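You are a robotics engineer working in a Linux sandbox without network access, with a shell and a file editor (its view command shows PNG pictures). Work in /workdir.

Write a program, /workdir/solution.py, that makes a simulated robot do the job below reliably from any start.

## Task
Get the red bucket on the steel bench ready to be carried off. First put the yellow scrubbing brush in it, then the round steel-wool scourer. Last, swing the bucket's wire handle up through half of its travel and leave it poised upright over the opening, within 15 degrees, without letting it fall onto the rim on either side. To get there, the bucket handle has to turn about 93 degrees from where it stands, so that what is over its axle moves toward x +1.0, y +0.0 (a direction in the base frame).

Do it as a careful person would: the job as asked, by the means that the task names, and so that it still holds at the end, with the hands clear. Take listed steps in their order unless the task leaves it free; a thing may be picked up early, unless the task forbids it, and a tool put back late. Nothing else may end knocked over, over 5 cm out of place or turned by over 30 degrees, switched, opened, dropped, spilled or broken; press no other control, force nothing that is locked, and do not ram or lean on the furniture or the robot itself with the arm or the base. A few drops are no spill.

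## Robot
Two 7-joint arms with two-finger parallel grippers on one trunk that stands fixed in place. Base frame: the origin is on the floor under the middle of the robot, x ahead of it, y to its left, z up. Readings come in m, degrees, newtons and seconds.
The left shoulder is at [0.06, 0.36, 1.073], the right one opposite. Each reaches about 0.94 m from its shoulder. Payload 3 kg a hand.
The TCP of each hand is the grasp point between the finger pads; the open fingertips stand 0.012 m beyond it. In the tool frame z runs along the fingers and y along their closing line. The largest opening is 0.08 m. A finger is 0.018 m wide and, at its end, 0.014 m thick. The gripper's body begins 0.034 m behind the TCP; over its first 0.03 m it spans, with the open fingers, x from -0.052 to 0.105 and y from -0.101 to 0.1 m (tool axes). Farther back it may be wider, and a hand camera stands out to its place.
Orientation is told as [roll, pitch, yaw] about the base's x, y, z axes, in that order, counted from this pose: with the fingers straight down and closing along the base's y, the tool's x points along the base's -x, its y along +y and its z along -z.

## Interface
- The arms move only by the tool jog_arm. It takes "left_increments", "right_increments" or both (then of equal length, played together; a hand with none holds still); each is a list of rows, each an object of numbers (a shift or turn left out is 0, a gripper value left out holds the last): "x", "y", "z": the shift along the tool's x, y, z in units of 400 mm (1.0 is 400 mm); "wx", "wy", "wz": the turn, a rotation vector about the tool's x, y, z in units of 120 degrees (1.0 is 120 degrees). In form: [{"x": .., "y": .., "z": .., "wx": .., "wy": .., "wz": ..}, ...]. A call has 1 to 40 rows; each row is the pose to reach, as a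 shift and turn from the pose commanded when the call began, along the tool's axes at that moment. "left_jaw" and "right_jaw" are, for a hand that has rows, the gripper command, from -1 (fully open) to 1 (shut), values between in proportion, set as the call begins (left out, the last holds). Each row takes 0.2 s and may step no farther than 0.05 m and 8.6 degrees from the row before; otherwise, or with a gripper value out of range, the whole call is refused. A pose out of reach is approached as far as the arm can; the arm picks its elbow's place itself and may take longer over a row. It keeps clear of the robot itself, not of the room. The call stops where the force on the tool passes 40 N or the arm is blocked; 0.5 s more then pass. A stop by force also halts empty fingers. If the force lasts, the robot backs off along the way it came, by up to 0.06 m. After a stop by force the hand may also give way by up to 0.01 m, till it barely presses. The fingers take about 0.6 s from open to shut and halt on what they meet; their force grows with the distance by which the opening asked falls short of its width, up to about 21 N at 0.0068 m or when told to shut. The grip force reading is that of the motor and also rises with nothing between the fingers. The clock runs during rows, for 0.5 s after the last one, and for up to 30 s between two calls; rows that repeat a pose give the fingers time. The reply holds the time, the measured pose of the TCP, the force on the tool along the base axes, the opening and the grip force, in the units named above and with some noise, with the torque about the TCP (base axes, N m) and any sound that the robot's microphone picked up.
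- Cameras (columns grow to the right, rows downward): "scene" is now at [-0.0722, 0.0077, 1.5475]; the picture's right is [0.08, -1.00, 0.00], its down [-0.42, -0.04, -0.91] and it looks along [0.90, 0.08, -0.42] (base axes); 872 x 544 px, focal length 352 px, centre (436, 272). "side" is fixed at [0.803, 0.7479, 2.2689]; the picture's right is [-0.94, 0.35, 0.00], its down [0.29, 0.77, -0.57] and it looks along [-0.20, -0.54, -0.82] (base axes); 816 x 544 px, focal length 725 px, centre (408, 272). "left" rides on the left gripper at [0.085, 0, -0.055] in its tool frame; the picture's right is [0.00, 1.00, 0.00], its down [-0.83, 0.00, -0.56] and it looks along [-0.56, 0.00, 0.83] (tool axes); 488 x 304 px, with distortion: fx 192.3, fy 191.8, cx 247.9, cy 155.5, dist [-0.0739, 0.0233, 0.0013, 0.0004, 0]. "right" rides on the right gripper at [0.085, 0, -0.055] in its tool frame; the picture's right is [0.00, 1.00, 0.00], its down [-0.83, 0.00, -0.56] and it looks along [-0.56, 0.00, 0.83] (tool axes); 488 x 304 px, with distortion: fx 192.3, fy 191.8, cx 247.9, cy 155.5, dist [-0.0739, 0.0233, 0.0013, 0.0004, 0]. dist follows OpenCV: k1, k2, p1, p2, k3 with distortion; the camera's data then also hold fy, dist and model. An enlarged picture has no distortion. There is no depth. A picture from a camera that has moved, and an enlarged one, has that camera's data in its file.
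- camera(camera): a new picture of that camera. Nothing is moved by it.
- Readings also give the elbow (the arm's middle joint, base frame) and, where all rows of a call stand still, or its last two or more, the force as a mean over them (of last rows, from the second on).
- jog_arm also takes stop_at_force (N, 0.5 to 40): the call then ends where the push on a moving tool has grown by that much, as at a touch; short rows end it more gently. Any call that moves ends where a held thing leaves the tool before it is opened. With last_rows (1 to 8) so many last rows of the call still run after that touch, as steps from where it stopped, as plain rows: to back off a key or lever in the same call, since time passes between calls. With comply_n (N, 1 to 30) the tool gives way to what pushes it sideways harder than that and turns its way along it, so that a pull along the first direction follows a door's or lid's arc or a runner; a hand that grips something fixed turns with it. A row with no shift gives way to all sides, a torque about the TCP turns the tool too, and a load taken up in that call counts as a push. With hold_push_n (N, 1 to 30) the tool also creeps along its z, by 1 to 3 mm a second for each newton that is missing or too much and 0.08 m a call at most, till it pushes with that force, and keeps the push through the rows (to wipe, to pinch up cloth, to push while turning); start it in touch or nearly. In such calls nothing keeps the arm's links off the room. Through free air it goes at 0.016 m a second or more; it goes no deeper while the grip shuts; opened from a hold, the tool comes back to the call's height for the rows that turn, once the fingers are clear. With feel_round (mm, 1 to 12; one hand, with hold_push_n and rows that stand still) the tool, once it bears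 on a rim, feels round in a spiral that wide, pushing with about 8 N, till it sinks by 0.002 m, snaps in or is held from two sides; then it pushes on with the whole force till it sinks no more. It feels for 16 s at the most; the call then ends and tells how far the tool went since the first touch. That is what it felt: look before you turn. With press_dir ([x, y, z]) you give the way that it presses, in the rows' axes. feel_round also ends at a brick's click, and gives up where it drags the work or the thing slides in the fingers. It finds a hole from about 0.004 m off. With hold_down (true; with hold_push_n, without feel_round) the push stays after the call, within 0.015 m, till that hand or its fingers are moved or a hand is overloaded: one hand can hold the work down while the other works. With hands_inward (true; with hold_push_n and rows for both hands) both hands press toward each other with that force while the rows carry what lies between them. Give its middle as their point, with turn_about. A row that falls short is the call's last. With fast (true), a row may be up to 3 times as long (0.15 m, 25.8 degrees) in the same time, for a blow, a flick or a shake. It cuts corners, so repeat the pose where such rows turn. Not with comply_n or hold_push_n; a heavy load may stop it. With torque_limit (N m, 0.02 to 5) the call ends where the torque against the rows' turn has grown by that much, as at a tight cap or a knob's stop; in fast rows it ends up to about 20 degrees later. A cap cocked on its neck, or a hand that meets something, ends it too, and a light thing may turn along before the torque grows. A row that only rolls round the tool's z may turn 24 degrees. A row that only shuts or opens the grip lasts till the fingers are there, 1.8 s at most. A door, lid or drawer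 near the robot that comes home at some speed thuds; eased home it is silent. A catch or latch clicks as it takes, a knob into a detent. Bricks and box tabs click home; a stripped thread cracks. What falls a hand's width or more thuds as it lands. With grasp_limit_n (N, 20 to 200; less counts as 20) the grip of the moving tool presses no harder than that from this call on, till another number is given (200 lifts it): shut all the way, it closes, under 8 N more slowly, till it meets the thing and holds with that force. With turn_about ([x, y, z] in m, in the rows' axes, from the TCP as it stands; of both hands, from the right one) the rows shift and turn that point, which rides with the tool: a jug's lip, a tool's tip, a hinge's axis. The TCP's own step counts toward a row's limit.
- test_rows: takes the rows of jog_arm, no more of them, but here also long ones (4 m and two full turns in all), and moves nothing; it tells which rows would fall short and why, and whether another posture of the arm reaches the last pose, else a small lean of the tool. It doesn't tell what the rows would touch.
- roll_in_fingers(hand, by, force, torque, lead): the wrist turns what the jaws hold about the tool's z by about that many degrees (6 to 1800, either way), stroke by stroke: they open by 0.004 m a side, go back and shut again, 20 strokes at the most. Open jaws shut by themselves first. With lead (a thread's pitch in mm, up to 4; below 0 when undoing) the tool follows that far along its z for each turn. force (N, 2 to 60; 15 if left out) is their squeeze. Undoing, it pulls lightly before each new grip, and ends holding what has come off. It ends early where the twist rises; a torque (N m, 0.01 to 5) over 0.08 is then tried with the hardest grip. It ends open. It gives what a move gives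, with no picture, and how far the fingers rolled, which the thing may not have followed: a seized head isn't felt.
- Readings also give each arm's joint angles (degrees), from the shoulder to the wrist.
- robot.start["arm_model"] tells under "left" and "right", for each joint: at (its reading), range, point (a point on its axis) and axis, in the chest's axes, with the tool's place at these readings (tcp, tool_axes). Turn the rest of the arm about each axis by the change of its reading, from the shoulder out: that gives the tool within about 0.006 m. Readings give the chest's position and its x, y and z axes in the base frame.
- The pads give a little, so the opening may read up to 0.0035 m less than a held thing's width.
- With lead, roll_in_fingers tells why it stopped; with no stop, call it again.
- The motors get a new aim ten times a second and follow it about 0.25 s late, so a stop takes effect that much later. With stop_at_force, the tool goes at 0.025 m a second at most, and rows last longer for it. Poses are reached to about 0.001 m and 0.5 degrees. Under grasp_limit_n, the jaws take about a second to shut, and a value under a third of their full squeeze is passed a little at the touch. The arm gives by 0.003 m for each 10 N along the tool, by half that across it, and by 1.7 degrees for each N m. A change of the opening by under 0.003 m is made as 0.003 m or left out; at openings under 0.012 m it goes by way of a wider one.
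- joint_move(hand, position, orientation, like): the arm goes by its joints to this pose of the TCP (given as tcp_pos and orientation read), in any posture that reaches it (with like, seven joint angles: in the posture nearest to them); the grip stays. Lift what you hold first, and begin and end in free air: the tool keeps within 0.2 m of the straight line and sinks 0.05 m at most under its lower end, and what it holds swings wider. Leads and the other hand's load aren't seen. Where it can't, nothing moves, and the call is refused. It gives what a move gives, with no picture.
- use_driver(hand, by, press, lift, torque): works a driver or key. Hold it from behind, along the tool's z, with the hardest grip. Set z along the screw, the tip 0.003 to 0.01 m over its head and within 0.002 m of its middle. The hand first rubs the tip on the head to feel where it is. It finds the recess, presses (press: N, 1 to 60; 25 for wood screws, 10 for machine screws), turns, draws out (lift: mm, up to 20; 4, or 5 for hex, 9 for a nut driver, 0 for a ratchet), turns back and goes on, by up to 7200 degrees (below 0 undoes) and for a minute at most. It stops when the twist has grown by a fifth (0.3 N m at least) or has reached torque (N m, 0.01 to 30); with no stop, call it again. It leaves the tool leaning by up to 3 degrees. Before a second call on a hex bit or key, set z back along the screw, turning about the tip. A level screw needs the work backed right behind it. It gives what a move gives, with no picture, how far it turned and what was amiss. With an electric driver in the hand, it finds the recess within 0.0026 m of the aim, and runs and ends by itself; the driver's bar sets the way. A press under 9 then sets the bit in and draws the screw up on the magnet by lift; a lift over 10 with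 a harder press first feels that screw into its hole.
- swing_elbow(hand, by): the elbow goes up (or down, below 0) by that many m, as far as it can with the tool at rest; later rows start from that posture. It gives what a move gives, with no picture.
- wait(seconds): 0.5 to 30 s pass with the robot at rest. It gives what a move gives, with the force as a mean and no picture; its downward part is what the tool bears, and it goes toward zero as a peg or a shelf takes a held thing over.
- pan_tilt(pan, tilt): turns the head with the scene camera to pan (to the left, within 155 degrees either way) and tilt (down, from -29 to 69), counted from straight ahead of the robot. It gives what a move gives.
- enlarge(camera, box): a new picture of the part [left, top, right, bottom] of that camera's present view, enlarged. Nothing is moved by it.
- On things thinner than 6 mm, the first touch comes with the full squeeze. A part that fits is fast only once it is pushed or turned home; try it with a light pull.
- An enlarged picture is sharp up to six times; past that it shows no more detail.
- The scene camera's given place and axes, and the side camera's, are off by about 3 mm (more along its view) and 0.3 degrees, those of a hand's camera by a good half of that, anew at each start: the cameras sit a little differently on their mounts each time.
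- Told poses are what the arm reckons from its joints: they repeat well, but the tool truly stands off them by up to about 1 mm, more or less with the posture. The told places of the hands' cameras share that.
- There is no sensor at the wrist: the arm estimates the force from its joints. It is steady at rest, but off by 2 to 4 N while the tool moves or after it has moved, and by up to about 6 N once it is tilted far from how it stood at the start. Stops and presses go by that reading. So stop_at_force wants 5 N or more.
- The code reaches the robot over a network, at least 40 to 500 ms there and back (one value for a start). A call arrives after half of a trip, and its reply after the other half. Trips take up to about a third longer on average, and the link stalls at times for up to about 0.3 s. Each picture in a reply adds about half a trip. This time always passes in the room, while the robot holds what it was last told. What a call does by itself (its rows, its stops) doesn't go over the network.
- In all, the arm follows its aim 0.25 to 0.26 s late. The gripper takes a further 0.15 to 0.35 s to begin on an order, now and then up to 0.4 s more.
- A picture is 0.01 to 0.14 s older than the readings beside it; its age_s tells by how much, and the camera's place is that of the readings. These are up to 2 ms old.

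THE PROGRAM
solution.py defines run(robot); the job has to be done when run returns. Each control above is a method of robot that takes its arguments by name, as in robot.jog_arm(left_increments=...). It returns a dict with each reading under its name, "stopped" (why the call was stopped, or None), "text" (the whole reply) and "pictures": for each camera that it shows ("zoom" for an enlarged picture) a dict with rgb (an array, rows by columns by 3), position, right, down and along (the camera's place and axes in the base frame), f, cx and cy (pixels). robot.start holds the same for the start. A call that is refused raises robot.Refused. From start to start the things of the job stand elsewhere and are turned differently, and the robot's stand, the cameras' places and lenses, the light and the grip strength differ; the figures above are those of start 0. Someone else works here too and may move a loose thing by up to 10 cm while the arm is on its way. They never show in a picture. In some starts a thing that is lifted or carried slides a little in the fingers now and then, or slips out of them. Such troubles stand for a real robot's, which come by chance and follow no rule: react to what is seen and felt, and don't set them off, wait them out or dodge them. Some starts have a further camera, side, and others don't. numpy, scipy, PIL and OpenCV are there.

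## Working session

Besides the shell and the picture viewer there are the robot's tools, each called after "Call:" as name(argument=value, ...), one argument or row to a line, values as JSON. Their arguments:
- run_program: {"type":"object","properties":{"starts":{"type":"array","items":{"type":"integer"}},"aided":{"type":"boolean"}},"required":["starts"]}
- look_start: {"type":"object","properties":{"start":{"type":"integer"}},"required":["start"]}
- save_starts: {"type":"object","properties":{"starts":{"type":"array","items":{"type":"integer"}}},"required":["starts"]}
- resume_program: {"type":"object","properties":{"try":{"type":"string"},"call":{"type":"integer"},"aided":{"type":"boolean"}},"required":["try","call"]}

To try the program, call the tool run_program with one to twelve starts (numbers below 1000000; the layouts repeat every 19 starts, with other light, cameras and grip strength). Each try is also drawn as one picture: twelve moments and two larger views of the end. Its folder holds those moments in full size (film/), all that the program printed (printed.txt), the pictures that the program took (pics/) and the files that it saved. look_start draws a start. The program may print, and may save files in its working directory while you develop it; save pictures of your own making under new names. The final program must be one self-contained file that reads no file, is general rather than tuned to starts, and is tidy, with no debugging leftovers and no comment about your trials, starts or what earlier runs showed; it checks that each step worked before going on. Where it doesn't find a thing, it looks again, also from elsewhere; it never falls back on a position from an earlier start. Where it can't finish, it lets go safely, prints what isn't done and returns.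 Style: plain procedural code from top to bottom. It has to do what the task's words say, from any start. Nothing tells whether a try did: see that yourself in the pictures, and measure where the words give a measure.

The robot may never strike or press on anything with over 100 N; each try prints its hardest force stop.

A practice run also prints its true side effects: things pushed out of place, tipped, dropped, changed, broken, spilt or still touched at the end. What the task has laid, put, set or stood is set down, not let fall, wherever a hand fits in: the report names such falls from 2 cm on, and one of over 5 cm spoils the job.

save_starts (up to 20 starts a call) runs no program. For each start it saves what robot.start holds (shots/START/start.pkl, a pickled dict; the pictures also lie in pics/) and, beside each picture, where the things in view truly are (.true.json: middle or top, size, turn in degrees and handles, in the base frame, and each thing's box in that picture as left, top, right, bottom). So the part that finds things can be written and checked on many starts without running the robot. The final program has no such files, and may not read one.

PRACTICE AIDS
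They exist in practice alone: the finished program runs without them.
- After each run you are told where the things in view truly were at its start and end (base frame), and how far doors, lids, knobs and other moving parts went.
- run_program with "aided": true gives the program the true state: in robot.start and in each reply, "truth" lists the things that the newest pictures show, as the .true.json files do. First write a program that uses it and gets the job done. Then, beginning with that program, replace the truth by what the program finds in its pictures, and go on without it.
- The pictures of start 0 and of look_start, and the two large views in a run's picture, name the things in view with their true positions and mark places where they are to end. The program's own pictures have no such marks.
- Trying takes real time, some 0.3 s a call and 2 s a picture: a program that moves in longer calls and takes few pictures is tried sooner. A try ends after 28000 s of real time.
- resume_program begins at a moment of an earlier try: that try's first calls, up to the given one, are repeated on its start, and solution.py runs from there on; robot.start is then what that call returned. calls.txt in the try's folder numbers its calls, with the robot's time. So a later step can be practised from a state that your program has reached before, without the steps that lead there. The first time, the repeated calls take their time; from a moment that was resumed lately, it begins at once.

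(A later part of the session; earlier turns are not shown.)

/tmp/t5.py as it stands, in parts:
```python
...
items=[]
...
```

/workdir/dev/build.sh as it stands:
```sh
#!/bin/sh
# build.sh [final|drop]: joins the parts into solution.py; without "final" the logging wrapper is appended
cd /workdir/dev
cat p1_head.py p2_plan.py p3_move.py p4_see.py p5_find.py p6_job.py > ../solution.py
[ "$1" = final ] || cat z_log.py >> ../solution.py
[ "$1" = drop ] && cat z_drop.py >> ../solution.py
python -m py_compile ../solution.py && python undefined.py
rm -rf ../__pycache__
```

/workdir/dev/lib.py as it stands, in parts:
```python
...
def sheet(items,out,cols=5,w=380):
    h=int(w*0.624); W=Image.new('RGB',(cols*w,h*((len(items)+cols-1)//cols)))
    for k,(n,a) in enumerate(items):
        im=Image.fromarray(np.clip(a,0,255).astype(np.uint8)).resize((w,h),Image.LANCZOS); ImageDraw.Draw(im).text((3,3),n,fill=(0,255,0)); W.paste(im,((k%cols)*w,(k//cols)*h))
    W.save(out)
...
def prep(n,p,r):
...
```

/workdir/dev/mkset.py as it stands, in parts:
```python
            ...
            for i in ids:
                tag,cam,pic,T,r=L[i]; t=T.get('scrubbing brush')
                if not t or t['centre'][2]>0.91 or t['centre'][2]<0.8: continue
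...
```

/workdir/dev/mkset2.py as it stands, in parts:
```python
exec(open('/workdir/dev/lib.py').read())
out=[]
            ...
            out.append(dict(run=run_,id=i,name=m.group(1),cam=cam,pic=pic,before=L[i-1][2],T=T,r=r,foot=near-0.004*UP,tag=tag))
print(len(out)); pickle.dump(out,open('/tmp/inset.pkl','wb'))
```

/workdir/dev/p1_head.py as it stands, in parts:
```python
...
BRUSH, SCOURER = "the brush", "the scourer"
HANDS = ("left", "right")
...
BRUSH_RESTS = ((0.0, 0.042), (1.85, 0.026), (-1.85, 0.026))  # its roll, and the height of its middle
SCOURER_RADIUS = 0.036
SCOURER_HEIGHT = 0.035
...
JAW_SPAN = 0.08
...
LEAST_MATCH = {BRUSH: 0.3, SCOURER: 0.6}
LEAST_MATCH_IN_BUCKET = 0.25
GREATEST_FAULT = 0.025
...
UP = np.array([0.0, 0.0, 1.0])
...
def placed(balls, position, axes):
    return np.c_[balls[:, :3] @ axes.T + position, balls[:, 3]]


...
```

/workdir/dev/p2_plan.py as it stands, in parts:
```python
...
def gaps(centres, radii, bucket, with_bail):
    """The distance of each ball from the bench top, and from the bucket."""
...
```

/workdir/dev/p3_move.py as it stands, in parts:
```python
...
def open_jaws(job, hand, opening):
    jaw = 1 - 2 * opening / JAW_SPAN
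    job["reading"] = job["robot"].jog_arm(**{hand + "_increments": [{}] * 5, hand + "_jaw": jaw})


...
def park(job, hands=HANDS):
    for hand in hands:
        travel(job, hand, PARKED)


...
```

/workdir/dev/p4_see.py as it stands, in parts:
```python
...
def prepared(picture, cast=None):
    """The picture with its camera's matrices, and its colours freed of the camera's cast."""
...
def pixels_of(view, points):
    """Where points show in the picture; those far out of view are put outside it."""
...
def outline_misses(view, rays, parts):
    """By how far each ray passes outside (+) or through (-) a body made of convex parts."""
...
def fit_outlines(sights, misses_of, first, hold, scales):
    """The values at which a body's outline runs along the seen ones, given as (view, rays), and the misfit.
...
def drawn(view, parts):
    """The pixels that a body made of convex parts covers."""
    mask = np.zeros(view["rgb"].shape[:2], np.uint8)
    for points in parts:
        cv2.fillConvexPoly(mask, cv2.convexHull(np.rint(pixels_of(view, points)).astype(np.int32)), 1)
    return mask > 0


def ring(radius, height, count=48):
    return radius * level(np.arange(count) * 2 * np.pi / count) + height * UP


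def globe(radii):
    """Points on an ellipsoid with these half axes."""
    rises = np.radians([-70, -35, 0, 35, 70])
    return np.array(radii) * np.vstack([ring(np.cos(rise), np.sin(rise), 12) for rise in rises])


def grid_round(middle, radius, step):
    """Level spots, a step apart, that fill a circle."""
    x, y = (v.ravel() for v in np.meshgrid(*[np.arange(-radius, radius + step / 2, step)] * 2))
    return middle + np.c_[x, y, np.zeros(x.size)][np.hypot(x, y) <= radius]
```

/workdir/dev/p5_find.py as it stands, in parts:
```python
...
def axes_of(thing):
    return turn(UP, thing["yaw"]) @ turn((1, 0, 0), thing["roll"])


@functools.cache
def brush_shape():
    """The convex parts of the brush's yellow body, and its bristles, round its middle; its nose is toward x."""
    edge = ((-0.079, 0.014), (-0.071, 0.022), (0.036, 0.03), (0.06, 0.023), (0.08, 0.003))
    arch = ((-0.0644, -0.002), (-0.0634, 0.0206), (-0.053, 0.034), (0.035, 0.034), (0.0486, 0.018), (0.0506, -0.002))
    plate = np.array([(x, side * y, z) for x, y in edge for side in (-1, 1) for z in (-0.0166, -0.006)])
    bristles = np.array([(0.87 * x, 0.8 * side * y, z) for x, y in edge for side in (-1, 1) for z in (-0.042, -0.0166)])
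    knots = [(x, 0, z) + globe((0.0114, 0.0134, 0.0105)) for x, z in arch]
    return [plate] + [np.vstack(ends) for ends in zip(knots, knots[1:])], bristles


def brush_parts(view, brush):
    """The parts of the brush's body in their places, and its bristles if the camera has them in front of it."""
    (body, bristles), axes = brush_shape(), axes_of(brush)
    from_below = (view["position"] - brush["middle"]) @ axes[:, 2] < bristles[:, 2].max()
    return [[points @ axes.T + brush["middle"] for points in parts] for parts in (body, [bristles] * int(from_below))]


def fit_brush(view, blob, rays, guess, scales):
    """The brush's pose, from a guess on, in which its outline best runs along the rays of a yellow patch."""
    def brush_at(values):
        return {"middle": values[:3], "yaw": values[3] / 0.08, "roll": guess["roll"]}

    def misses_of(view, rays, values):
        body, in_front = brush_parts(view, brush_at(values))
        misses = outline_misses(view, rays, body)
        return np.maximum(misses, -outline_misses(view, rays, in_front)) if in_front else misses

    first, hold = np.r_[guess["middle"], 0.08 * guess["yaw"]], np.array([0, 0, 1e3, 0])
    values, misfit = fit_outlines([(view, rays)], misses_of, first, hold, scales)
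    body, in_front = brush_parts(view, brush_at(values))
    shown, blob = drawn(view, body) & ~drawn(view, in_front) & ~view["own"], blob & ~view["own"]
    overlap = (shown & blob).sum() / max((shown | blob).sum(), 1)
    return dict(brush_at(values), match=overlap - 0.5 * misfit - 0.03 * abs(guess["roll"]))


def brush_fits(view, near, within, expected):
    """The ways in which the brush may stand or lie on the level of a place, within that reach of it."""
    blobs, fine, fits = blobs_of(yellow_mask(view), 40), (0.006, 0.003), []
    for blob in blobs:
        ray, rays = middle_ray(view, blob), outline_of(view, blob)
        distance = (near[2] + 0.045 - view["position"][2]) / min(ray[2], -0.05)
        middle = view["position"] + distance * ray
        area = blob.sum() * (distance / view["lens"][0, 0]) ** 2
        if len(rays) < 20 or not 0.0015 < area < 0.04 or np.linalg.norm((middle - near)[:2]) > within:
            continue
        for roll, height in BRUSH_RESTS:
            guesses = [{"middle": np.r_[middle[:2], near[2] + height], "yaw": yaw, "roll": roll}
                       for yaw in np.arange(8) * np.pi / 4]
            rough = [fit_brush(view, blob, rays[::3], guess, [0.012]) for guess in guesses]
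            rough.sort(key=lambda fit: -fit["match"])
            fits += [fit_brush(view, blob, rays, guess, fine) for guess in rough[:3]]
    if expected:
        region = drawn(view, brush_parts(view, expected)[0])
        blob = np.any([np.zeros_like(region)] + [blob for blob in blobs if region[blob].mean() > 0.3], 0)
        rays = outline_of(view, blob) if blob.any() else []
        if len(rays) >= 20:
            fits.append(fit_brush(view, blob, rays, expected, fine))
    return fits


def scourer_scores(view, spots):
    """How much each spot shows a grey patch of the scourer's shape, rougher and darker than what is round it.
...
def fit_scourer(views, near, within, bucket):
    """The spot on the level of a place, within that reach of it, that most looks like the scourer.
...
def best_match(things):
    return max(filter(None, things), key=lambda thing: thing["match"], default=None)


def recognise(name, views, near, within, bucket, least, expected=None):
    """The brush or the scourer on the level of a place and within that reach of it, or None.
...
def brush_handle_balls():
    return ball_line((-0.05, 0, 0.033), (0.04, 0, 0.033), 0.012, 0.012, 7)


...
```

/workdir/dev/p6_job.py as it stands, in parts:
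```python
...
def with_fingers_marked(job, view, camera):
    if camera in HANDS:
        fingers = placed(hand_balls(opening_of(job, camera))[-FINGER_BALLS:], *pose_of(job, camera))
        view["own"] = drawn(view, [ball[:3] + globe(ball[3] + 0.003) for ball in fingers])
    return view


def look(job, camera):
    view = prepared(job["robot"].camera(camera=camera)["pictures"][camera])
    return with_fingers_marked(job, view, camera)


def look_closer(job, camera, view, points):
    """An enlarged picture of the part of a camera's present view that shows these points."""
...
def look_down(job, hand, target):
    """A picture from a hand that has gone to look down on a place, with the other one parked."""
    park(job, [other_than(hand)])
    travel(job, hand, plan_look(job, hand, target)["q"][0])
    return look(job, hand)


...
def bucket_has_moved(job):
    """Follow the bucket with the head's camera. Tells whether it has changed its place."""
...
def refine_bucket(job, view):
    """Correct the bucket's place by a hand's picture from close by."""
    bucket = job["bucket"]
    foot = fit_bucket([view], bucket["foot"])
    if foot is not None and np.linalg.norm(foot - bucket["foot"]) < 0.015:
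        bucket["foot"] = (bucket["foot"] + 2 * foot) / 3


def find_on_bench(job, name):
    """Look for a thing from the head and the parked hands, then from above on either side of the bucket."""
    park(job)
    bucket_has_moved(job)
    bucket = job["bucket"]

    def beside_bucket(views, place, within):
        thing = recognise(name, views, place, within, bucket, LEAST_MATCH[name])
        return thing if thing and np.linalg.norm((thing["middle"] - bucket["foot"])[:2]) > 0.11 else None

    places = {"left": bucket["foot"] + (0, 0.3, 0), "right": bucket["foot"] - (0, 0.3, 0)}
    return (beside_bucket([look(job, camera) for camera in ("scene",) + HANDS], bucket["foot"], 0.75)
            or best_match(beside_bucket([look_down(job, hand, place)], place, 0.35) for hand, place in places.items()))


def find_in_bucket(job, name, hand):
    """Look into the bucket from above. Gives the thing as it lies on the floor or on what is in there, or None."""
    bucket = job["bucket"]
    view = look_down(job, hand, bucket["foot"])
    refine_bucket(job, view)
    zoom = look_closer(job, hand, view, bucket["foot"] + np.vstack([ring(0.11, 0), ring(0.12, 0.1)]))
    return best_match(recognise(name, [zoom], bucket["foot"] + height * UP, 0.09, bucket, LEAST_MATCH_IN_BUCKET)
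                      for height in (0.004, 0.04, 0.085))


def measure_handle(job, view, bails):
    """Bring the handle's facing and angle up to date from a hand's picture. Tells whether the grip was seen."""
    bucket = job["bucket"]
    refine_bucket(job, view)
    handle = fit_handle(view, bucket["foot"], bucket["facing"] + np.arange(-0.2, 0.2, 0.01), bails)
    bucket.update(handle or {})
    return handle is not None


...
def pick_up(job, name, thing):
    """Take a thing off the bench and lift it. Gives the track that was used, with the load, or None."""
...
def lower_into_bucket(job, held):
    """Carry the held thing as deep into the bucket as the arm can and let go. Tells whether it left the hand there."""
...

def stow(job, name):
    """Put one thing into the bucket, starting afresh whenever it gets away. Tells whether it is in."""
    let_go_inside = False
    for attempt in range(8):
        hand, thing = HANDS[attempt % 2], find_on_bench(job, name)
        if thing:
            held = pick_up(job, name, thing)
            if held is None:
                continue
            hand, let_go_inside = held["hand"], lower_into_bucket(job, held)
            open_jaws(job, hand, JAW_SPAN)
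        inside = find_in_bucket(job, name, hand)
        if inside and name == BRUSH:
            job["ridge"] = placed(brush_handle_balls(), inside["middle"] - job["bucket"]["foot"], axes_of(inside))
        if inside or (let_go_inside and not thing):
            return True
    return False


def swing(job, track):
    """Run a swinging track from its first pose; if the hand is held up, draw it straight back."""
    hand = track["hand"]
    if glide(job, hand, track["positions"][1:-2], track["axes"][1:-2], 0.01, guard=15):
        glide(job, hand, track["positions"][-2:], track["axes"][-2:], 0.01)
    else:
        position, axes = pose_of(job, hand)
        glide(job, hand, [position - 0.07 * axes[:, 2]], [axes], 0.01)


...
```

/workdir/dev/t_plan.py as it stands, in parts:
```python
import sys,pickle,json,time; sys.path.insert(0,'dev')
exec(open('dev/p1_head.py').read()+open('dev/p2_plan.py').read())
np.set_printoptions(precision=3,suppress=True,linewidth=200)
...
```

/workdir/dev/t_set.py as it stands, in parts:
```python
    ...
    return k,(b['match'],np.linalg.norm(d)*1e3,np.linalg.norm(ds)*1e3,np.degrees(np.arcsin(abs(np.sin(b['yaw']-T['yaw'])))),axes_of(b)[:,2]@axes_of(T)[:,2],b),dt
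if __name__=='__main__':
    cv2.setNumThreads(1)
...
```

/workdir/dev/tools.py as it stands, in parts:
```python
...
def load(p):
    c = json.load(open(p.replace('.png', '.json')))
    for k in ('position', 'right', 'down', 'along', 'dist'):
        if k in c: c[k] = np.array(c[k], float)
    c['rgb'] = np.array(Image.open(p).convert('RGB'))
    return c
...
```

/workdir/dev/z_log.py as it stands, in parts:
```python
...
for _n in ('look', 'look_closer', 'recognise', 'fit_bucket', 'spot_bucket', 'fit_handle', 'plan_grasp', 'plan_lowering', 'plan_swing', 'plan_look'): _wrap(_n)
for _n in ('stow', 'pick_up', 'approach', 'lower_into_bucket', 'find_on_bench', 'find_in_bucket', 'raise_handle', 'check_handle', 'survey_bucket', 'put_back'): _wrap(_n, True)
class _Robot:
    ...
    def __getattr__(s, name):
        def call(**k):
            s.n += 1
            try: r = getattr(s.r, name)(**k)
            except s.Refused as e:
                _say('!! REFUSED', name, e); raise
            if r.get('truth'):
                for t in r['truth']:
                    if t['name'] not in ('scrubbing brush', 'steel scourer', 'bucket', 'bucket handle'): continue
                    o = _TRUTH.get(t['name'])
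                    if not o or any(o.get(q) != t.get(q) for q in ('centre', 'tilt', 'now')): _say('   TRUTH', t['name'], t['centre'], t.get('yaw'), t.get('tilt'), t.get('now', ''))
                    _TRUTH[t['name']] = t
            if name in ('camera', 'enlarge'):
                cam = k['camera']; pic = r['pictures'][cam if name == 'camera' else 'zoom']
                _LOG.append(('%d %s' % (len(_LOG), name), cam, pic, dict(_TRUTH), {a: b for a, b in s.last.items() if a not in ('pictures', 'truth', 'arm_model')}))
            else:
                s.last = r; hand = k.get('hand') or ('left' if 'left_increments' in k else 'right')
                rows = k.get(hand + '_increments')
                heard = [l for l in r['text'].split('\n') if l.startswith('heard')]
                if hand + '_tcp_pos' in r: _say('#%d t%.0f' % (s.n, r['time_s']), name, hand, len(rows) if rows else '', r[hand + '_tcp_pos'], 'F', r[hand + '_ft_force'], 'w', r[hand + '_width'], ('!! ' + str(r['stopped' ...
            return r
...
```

View /workdir/viz/a.png

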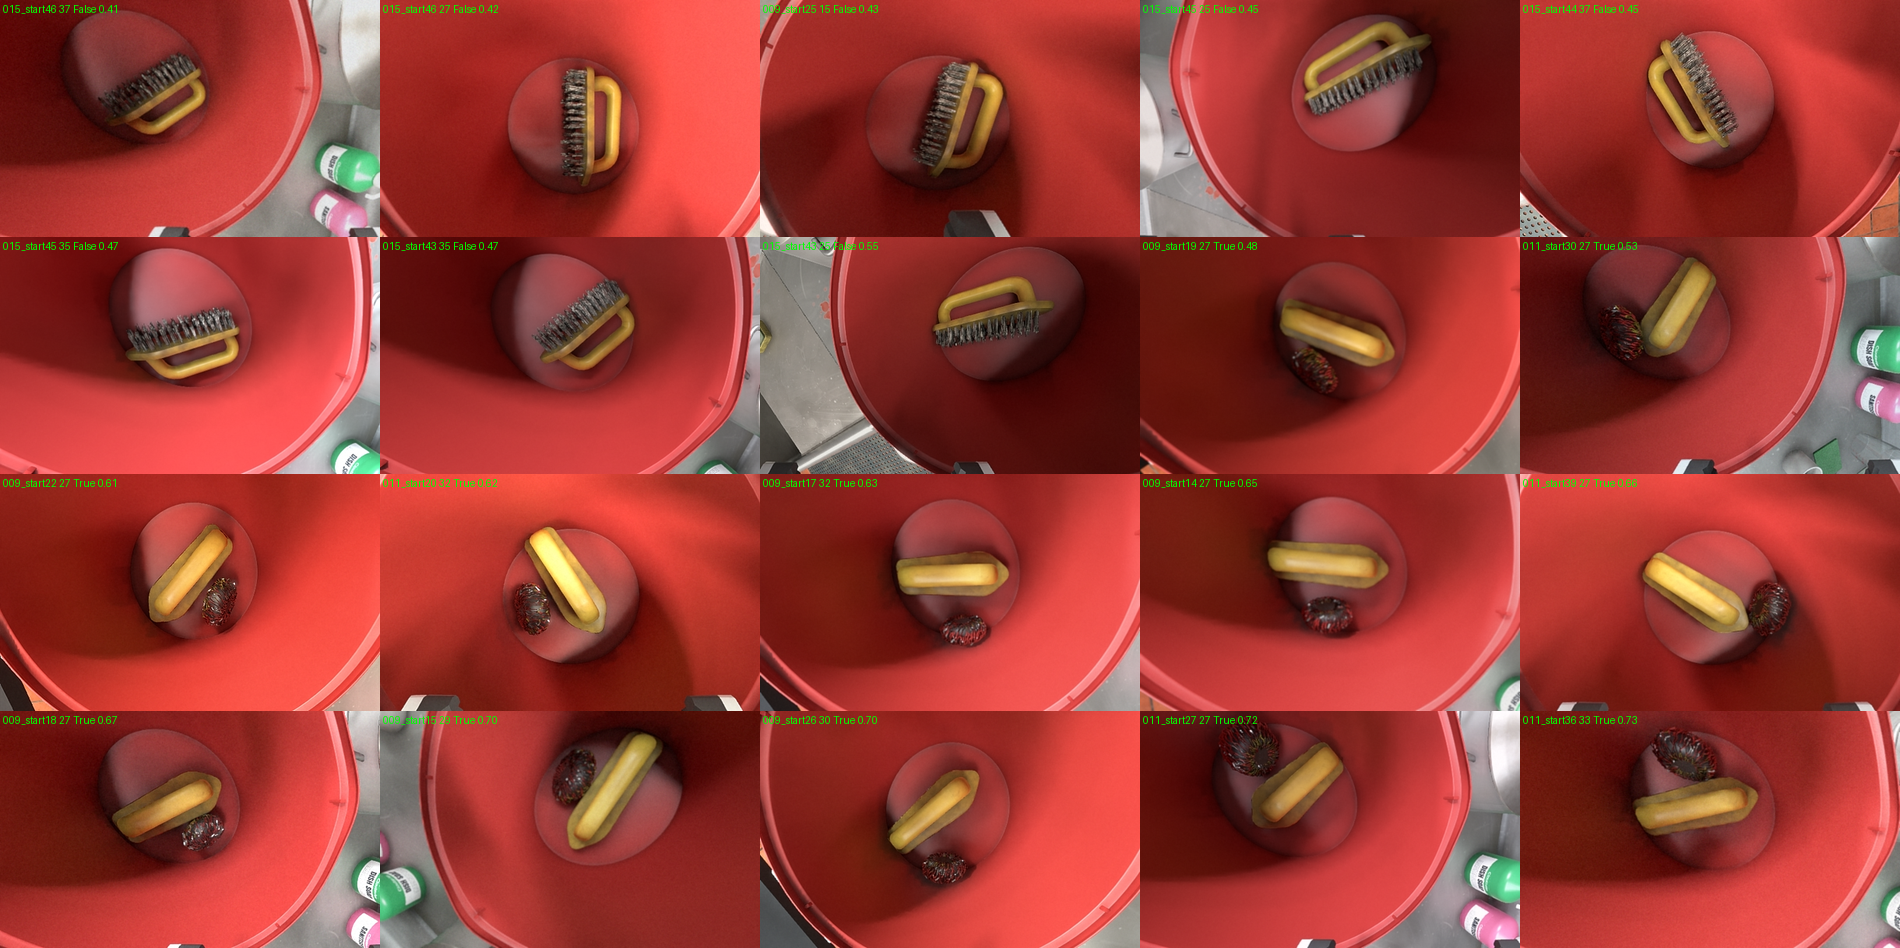

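```bash
cd /workdir; python - <<'E'
p=open('dev/p5_find.py').read()
old=p[p.index('@functools.cache'):p.index('def brush_fits')]
new='''@functools.cache
def brush_shape():
    """The convex parts of the brush's yellow body and of its bristles, round its middle; its nose is toward x."""
    edge = ((-0.079, 0.014), (-0.071, 0.022), (0.036, 0.03), (0.06, 0.023), (0.08, 0.003))
    arch = ((-0.0644, -0.002), (-0.0634, 0.0206), (-0.053, 0.034), (0.035, 0.034), (0.0486, 0.018), (0.0506, -0.002))
    outline = [(x, side * y) for x, y in edge for side in (-1, 1)]
    plate = np.array([(x, y, z) for x, y in outline for z in (PLATE_UNDERSIDE, -0.006)])
    bristles = np.array([(0.87 * x, 0.8 * y, z) for x, y in outline for z in (-0.042, PLATE_UNDERSIDE)])
    knots = [(x, 0, z) + globe((0.0114, 0.0134, 0.0105)) for x, z in arch]
    return [plate] + [np.vstack(ends) for ends in zip(knots, knots[1:])], [bristles]


def brush_parts(brush):
    axes = axes_of(brush)
    return [[points @ axes.T + brush["middle"] for points in parts] for parts in brush_shape()]


def fit_brush(view, blob, rays, guess, scales):
    """The brush's pose, from a guess on, in which its outline best runs along the rays of a yellow patch."""
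    def brush_at(values):
        return {"middle": values[:3], "yaw": values[3] / 0.08, "roll": guess["roll"]}

    def body_and_cover(brush):
        body, bristles = brush_parts(brush)
        from_below = (view["position"] - brush["middle"]) @ axes_of(brush)[:, 2] < PLATE_UNDERSIDE
        return body, bristles if from_below else []

    def misses_of(view, rays, values):
        body, cover = body_and_cover(brush_at(values))
        misses = outline_misses(view, rays, body)
        return np.maximum(misses, -outline_misses(view, rays, cover)) if cover else misses

    first, hold = np.r_[guess["middle"], 0.08 * guess["yaw"]], np.array([0, 0, 1e3, 0])
    values, misfit = fit_outlines([(view, rays)], misses_of, first, hold, scales)
    body, cover = body_and_cover(brush_at(values))
    shown, blob = drawn(view, body) & ~drawn(view, cover) & ~view["unused"], blob & ~view["unused"]
    overlap = (shown & blob).sum() / max((shown | blob).sum(), 1)
    return dict(brush_at(values), match=overlap - 0.5 * misfit - 0.03 * abs(guess["roll"]))


'''
p=p.replace(old,new).replace('brush_parts(view, expected)[0]','brush_parts(expected)[0]')
open('dev/p5_find.py','w').write(p)
p=open('dev/p1_head.py').read()
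p=p.replace("SCOURER_RADIUS = ","PLATE_UNDERSIDE = -0.0166  # where its bristles begin, from its middle\nSCOURER_RADIUS = ",1)
open('dev/p1_head.py','w').write(p)
p=open('dev/p6_job.py').read()
old=p[p.index('def find_in_bucket'):p.index('def measure_handle')]
new='''def recognise_inside(name, view, bucket):
    """A thing as it lies on the bucket's floor or on what is in there, or None.

    Bristles look like steel wool, so those of a brush on its side are left out of the picture.
    """
    brush = recognise_inside(BRUSH, view, bucket) if name == SCOURER else None
    if brush and brush["roll"]:
        view = dict(view, unused=view["unused"] | drawn(view, brush_parts(brush)[1]))
    return best_match(recognise(name, [view], bucket["foot"] + height * UP, 0.09, bucket, LEAST_MATCH_IN_BUCKET)
                      for height in (0.004, 0.04, 0.085))


def find_in_bucket(job, name, hand):
    """Look for a thing in the bucket, from above."""
    bucket = job["bucket"]
    view = look_down(job, hand, bucket["foot"])
    refine_bucket(job, view)
    zoom = look_closer(job, hand, view, bucket["foot"] + np.vstack([ring(0.11, 0), ring(0.12, 0.1)]))
    return recognise_inside(name, zoom, bucket)


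'''
p=p.replace(old,new); open('dev/p6_job.py','w').write(p)
E
sed -i 's/\["own"\]/["unused"]/g; s/"own":/"unused":/' dev/p[1-6]*.py; sed -i "s/\['own'\]/['unused']/g" dev/lib.py; grep -n "unused" dev/p[1-6]*.py
cat > dev/t_in.py <<'E'
exec(open('/workdir/dev/lib.py').read())
from multiprocessing import Pool
S=pickle.load(open('/tmp/inset.pkl','rb'))
LEAST_MATCH_IN_BUCKET=0.25
def one(k):
    o=S[k]; T=o['T']; c=np.array(T['bucket']['centre'])
    def ins(s): return bool(s and np.hypot(*(np.array(s['centre'])-c)[:2])<0.11 and 0.8<s['centre'][2]<1.05)
    v0=prepared(o['before']); v=prepared(o['pic'],v0['cast']); cam=o['cam']
    job={'reading':o['r']}; v=with_fingers_marked(job,v,cam); bucket=dict(foot=o['foot'])
    br=recognise_inside(BRUSH,v,bucket); im=o['pic']['rgb'].copy()
    if br:
        edge(im,drawn(v,brush_parts(br)[0]),(0,255,255)); edge(im,drawn(v,brush_parts(br)[1]),(0,255,0))
    if br and br['roll']: v=dict(v,unused=v['unused']|drawn(v,brush_parts(br)[1]))
    b=best_match(fit_scourer([v],o['foot']+h*UP,0.09,bucket) for h in (0.004,0.04,0.085))
    cv2.circle(im,tuple(np.rint(pixels_of(v,b['middle'])).astype(int)),4,(255,255,255),-1)
    return (ins(T.get('steel scourer')),b['match'],'%s %d %.2f'%(o['run'],o['id'],b['match']),im,ins(T.get('scrubbing brush')),br['match'] if br else 0,T.get('scrubbing brush',{}).get('tilt'))
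if __name__=='__main__':
    cv2.setNumThreads(1)
    with Pool(2) as P: it=P.map(one,range(len(S)),1)
    it.sort(key=lambda x:x[:2]); pickle.dump(it,open('/tmp/it.pkl','wb'))
    print('outside',np.round([x[1] for x in it if not x[0]],2)); print('inside',np.round([x[1] for x in it if x[0]],2))
    print('brush outside',np.sort(np.round([x[5] for x in it if not x[4]],2))); print('brush inside',sorted([(round(float(x[5]),2),x[6]) for x in it if x[4]])[:30])
    sheet([x[2:4] for x in [x for x in it if not x[0]][-10:]+[x for x in it if x[0]][:5]+sorted([x for x in it if x[4]],key=lambda x:x[5])[:5]],'/workdir/viz/a.png',5,380)
E
OMP_NUM_THREADS=1 OPENBLAS_NUM_THREADS=1 timeout 570 python dev/t_in.py
```

```text
dev/p4_see.py:13:    return {"rgb": rgb / cast, "cast": cast, "unused": np.zeros(rgb.shape[:2], bool), "lens": lens,
dev/p4_see.py:43:    return [map_coordinates(np.where(view["unused"], np.nan, image), [row, column], order=1, cval=np.nan)
dev/p4_see.py:73:    unused = np.pad(view["unused"][3:-3, 3:-3], 3, constant_values=True)
dev/p4_see.py:76:        unused |= cv2.distanceTransform(hull, cv2.DIST_L2, 3) > 6
dev/p4_see.py:79:    pixels = pixels[~unused[pixels[:, 1] // 2, pixels[:, 0] // 2]]
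dev/p5_find.py:106:    shown, blob = drawn(view, body) & ~drawn(view, cover) & ~view["unused"], blob & ~view["unused"]
dev/p6_job.py:6:        view["unused"] = drawn(view, [ball[:3] + globe(ball[3] + 0.003) for ball in fingers])
dev/p6_job.py:100:        view = dict(view, unused=view["unused"] | drawn(view, brush_parts(brush)[1]))
outside [-0.07 -0.07 -0.06 -0.06 -0.05 -0.05 -0.04 -0.04 -0.04 -0.03 -0.02 -0.01 -0.01 -0.01  0.    0.    0.    0.    0.01  0.01  0.01  0.03  0.03  0.03  0.04  0.05  0.05  0.05  0.06  0.06  0.06  0.06  0.07
  0.07  0.07  0.08  0.09  0.09  0.09  0.09  0.09  0.1   0.1   0.1   0.1   0.1   0.1   0.11  0.12  0.12  0.12  0.12  0.13  0.15  0.15  0.16  0.17  0.17  0.18  0.18  0.18  0.19  0.2   0.21  0.24  0.25
  0.26  0.31  0.32  0.42]
inside [0.48 0.53 0.61 0.62 0.63 0.65 0.66 0.67 0.7  0.7  0.72 0.73 0.74 0.77 0.77 0.79 0.8  0.81 0.82 0.82 0.85 0.86 0.9  0.9  0.9  0.91 0.91 0.94 0.96 0.97]
brush outside [0 0 0 0 0 0 0 0 0 0 0 0 0 0 0 0 0 0 0 0 0]
brush inside [(0.0, 0), (0.0, 106), (0.5, 0), (0.51, 0), (0.51, 106), (0.53, 0), (0.54, 0), (0.54, 106), (0.55, 0), (0.56, 0), (0.6, 0), (0.6, 0), (0.6, 0), (0.61, 106), (0.61, 106), (0.62, 0), (0.62, 106), (0.62, 106), (0.63, 0), (0.63, 0), (0.63, 0), (0.64, 106), (0.64, 106), (0.64, 106), (0.65, 0), (0.66, 0), (0.66, 106), (0.67, 106), (0.67, 106), (0.68, 0)]
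```

View /workdir/viz/a.png

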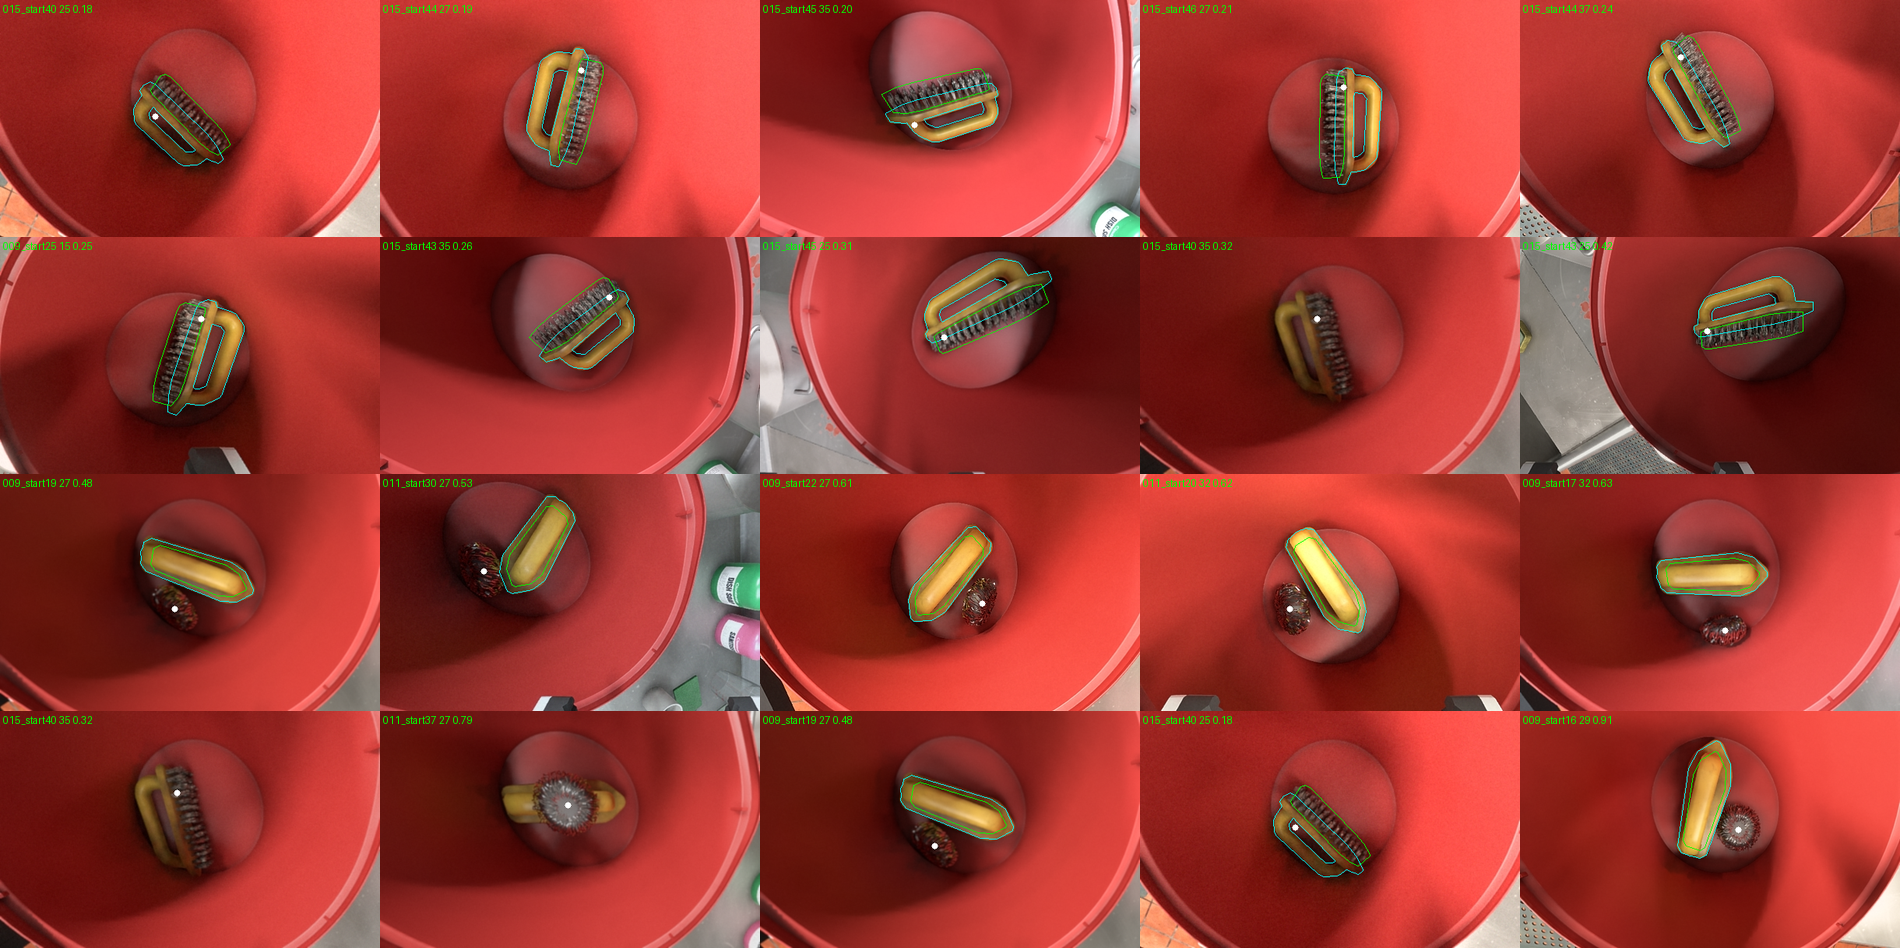

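```bash
cd /workdir; cat > dev/t_in2.py <<'E'
exec(open('/workdir/dev/lib.py').read())
from multiprocessing import Pool
S=pickle.load(open('/tmp/inset.pkl','rb'))
LEAST_MATCH_IN_BUCKET=0.25
def ins(o,n):
    T=o['T']; c=np.array(T['bucket']['centre']); s=T.get(n)
    return bool(s and np.hypot(*(np.array(s['centre'])-c)[:2])<0.11 and 0.8<s['centre'][2]<1.05)
def one(k):
    o=S[k]
    v0=prepared(o['before']); v=prepared(o['pic'],v0['cast']); cam=o['cam']
    job={'reading':o['r']}; v=with_fingers_marked(job,v,cam); bucket=dict(foot=o['foot']); res=[]
    for red in (1.0,1.12,1.2):
        w=dict(v,rgb=v['rgb']/np.array([red,1,1],np.float32))
        br=recognise_inside(BRUSH,w,bucket); row=[br['match'] if br else 0]
        for grow in (0.004,0.008):
            u=w
            if br and br['roll']:
                u=dict(w,unused=w['unused']|drawn(w,[(p[:,None]+globe(grow)).reshape(-1,3) for p in brush_parts(br)[1]]))
            row.append(best_match(fit_scourer([u],o['foot']+h*UP,0.09,bucket) for h in (0.004,0.04,0.085))['match'])
        res.append(row)
    return res
if __name__=='__main__':
    cv2.setNumThreads(1)
    ks=[k for k,o in enumerate(S) if o['T'].get('scrubbing brush',{}).get('tilt',0)>30 and ins(o,'scrubbing brush') or ins(o,'steel scourer') and k%2==0 or o['run'] in('009_start19','011_start30')]
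    with Pool(2) as P: R=np.array(P.map(one,ks,1))
    si=np.array([ins(S[k],'steel scourer') for k in ks]); bi=np.array([ins(S[k],'scrubbing brush') for k in ks])
    for i in range(3):
        print('red',i,'brush',np.sort(R[bi,i,0]).round(2)[:12], np.median(R[bi,i,0]))
        for g in (1,2): print('   grow',g,'out',np.sort(R[~si,i,g]).round(2)[-6:],'in',np.sort(R[si,i,g]).round(2)[:6])
E
OMP_NUM_THREADS=1 OPENBLAS_NUM_THREADS=1 timeout 575 python dev/t_in2.py
```

```text
red 0 brush [0.   0.5  0.51 0.53 0.54 0.61 0.61 0.62 0.62 0.62 0.64 0.64] 0.6219655256731866
   grow 1 out [0.19 0.19 0.22 0.23 0.32 0.33] in [0.48 0.53 0.88 0.9 ]
   grow 2 out [0.16 0.17 0.22 0.23 0.26 0.32] in [0.48 0.53 0.88 0.9 ]
red 1 brush [0.53 0.56 0.59 0.6  0.62 0.63 0.64 0.64 0.67 0.68 0.68 0.68] 0.6774165177928099
   grow 1 out [0.2  0.21 0.23 0.23 0.25 0.34] in [0.5  0.54 0.89 0.91]
   grow 2 out [0.18 0.18 0.21 0.23 0.25 0.27] in [0.5  0.54 0.89 0.91]
red 2 brush [0.49 0.49 0.62 0.62 0.63 0.63 0.64 0.65 0.67 0.68 0.69 0.7 ] 0.6831481484873012
   grow 1 out [0.18 0.2  0.21 0.24 0.25 0.35] in [0.51 0.55 0.89 0.9 ]
   grow 2 out [0.17 0.18 0.19 0.23 0.25 0.27] in [0.51 0.55 0.89 0.9 ]
```

```bash
cd /workdir; python - <<'E'
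p=open('dev/p6_job.py').read()
old=p[p.index('def find_on_bench'):p.index('def measure_handle')]
new='''def recognise_outside(name, views, place, within, bucket):
    """A thing on the bench beside the bucket, or None."""
    thing = recognise(name, views, place, within, bucket, LEAST_MATCH[name])
    return thing if thing and np.linalg.norm((thing["middle"] - bucket["foot"])[:2]) > 0.11 else None


def recognise_inside(name, view, bucket):
    """A thing as it lies on the bucket's floor or on what is in there, or None.

    Bristles look like steel wool, so those of a brush on its side are left out of the picture.
    """
    brush = recognise_inside(BRUSH, view, bucket) if name == SCOURER else None
    if brush and brush["roll"]:
        bristles = [np.vstack(points[:, None] + globe(0.008)) for points in brush_parts(brush)[1]]
        view = dict(view, unused=view["unused"] | drawn(view, bristles))
    return best_match(recognise(name, [view], bucket["foot"] + height * UP, 0.09, bucket, LEAST_MATCH_IN_BUCKET)
                      for height in (0.004, 0.04, 0.085))


def find_from_afar(job, name):
    """Look for a thing on the bench from the head and the parked hands."""
    park(job)
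    bucket_has_moved(job)
    views = [look(job, camera) for camera in ("scene",) + HANDS]
    return recognise_outside(name, views, job["bucket"]["foot"], 0.75, job["bucket"])


def find_from_above(job, name):
    """Look for a thing on the bench from above, on either side of the bucket."""
    bucket = job["bucket"]
    places = {"left": bucket["foot"] + (0, 0.3, 0), "right": bucket["foot"] - (0, 0.3, 0)}
    return best_match(recognise_outside(name, [look_down(job, hand, place)], place, 0.35, bucket)
                      for hand, place in places.items())


def is_in_bucket(job, name, hand):
    """Look into the bucket from above and tell whether the thing is there. The brush's handle is noted as a ridge."""
    bucket = job["bucket"]
    view = look_down(job, hand, bucket["foot"])
    refine_bucket(job, view)
    zoom = look_closer(job, hand, view, bucket["foot"] + np.vstack([ring(0.11, 0), ring(0.12, 0.1)]))
    thing = recognise_inside(name, dict(zoom, rgb=zoom["rgb"] / LIGHT_IN_BUCKET), bucket)
    if thing and name == BRUSH:
        job["ridge"] = placed(brush_handle_balls(), thing["middle"] - bucket["foot"], axes_of(thing))
    return thing is not None


'''
p=p.replace(old,new)
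old=p[p.index('def stow'):p.index('def swing')]
new='''def stow(job, name):
    """Put one thing into the bucket, starting afresh whenever it gets away. Tells whether it is in."""
    lifted = let_go_inside = False
    for attempt in range(8):
        thing = find_from_afar(job, name)
        if thing is None and lifted and is_in_bucket(job, name, HANDS[attempt % 2]):
            return True
        thing = thing or find_from_above(job, name)
        if thing is None and let_go_inside:
            return True
        held = thing and pick_up(job, name, thing)
        if held:
            lifted, let_go_inside = True, lower_into_bucket(job, held)
            open_jaws(job, held["hand"], JAW_SPAN)
            if let_go_inside and is_in_bucket(job, name, held["hand"]):
                return True
    return False


'''
p=p.replace(old,new); open('dev/p6_job.py','w').write(p)
p=open('dev/p1_head.py').read()
p=p.replace("LEAST_MATCH_IN_BUCKET = 0.25","LEAST_MATCH_IN_BUCKET = 0.38\nLIGHT_IN_BUCKET = np.float32([1.15, 1, 1])")
open('dev/p1_head.py','w').write(p)
p=open('dev/z_log.py').read()
p=p.replace("'find_on_bench', 'find_in_bucket'","'find_from_afar', 'find_from_above', 'is_in_bucket'")
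open('dev/z_log.py','w').write(p)
E
dev/build.sh drop
cat > dev/t_false.py <<'E'
exec(open('/workdir/dev/lib.py').read())
from multiprocessing import Pool
def one(d):
    L=pickle.load(open(d,'rb')); out=[]
    for tag,cam,pic,T,r in L:
        if cam=='scene' or 'enlarge' in tag or 'steel scourer' not in T: continue
        v=prep('x '+cam,pic,r)
        if not 1.15<v['position'][2]<1.5 or v['axes'][2][2]>-0.7 or abs(r[cam+'_tcp_pos'][0]-0.4616)<0.003: continue
        foot=np.r_[T['bucket']['centre'][:2],0.855]; s=np.array(T['steel scourer']['centre'])
        c=v['position']+v['axes'][2]*(0.855-v['position'][2])/v['axes'][2][2]
        spots=grid_round(c+SCOURER_HEIGHT/2*UP,0.35,0.008)
        spots=spots[(np.linalg.norm((spots-s)[:,:2],axis=1)>0.06)&(np.linalg.norm((spots-foot)[:,:2],axis=1)>0.11)]
        sc=scourer_scores(v,spots); sc[gaps(np.linspace(spots,v['position'],60),0.008,dict(foot=foot),False)[1].min(0)<0]=np.nan
        k=np.nanargmax(sc); b=fit_scourer([v],spots[k]-SCOURER_HEIGHT/2*UP,0.008,dict(foot=foot))
        if np.linalg.norm((b['middle']-s)[:2])<0.05: continue
        im=pic['rgb'].copy(); cv2.circle(im,tuple(np.rint(pixels_of(v,b['middle'])).astype(int)),14,(0,255,0),1)
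        out.append((b['match'],'%s %s %.2f %s'%(d.split('/')[-2],tag,b['match'],b['middle'].round(2)),im))
    return sorted(out,key=lambda x:-x[0])[:2]
if __name__=='__main__':
    with Pool(2) as P: R=sum(P.map(one,sorted(glob.glob('/workdir/runs/009*/log.pkl')+glob.glob('/workdir/runs/011*/log.pkl')),1),[])
    R.sort(key=lambda x:-x[0]); print(np.round([r[0] for r in R],2)); sheet([r[1:] for r in R[:12]],'/workdir/viz/a.png',4,450)
E
OMP_NUM_THREADS=1 OPENBLAS_NUM_THREADS=1 timeout 575 python dev/t_false.py
```

```text
unused globals set()multiprocessing.pool.RemoteTraceback: 
"""
Traceback (most recent call last):
  File "/workdir/dev/t_false.py", line 14, in one
    k=np.nanargmax(sc); b=fit_scourer([v],spots[k]-SCOURER_HEIGHT/2*UP,0.008,dict(foot=foot))
ValueError: All-NaN slice encountered
"""

The above exception was the direct cause of the following exception:

Traceback (most recent call last):
  File "/workdir/dev/t_false.py", line 20, in <module>
    with Pool(2) as P: R=sum(P.map(one,sorted(glob.glob('/workdir/runs/009*/log.pkl')+glob.glob('/workdir/runs/011*/log.pkl')),1),[])
                             ~~~~~^^^^^^^^^^^^^^^^^^^^^^^^^^^^^^^^^^^^^^^^^^^^^^^^^^^^^^^^^^^^^^^^^^^^^^^^^^^^^^^^^^^^^^^^^^^^^^^
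ValueError: All-NaN slice encountered
```

View /workdir/viz/a.png

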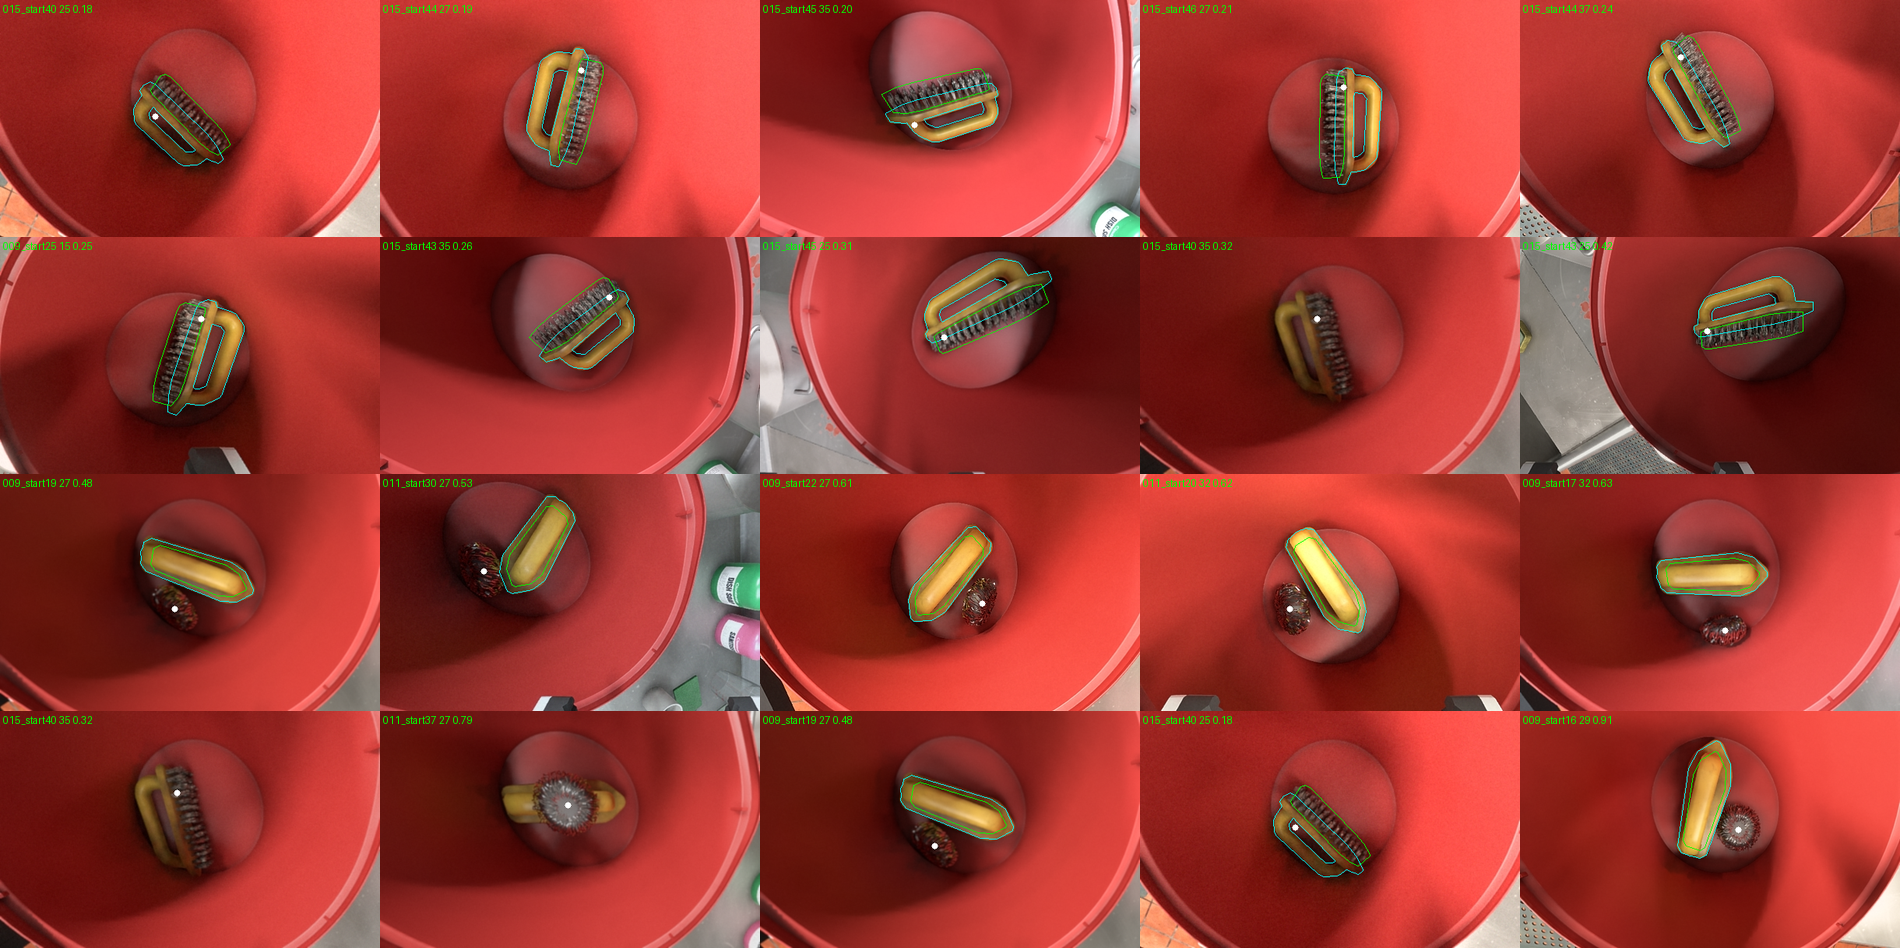

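```bash
cd /workdir; sed -i 's/^        k=np.nanargmax(sc);/        if np.isnan(sc).all(): continue\n        k=np.nanargmax(sc);/' dev/t_false.py; OMP_NUM_THREADS=1 OPENBLAS_NUM_THREADS=1 timeout 575 python dev/t_false.py
```

```text
[0.62 0.61 0.58 0.57 0.56 0.55 0.55 0.55 0.55 0.54 0.53 0.53 0.53 0.53 0.51 0.5  0.5  0.5  0.49 0.49 0.48 0.47 0.47 0.47 0.47 0.46 0.46 0.46 0.45 0.45 0.45 0.44 0.44 0.44 0.44 0.44 0.43 0.43 0.42
 0.42 0.42 0.41 0.41 0.38 0.38 0.38 0.37 0.34]
```

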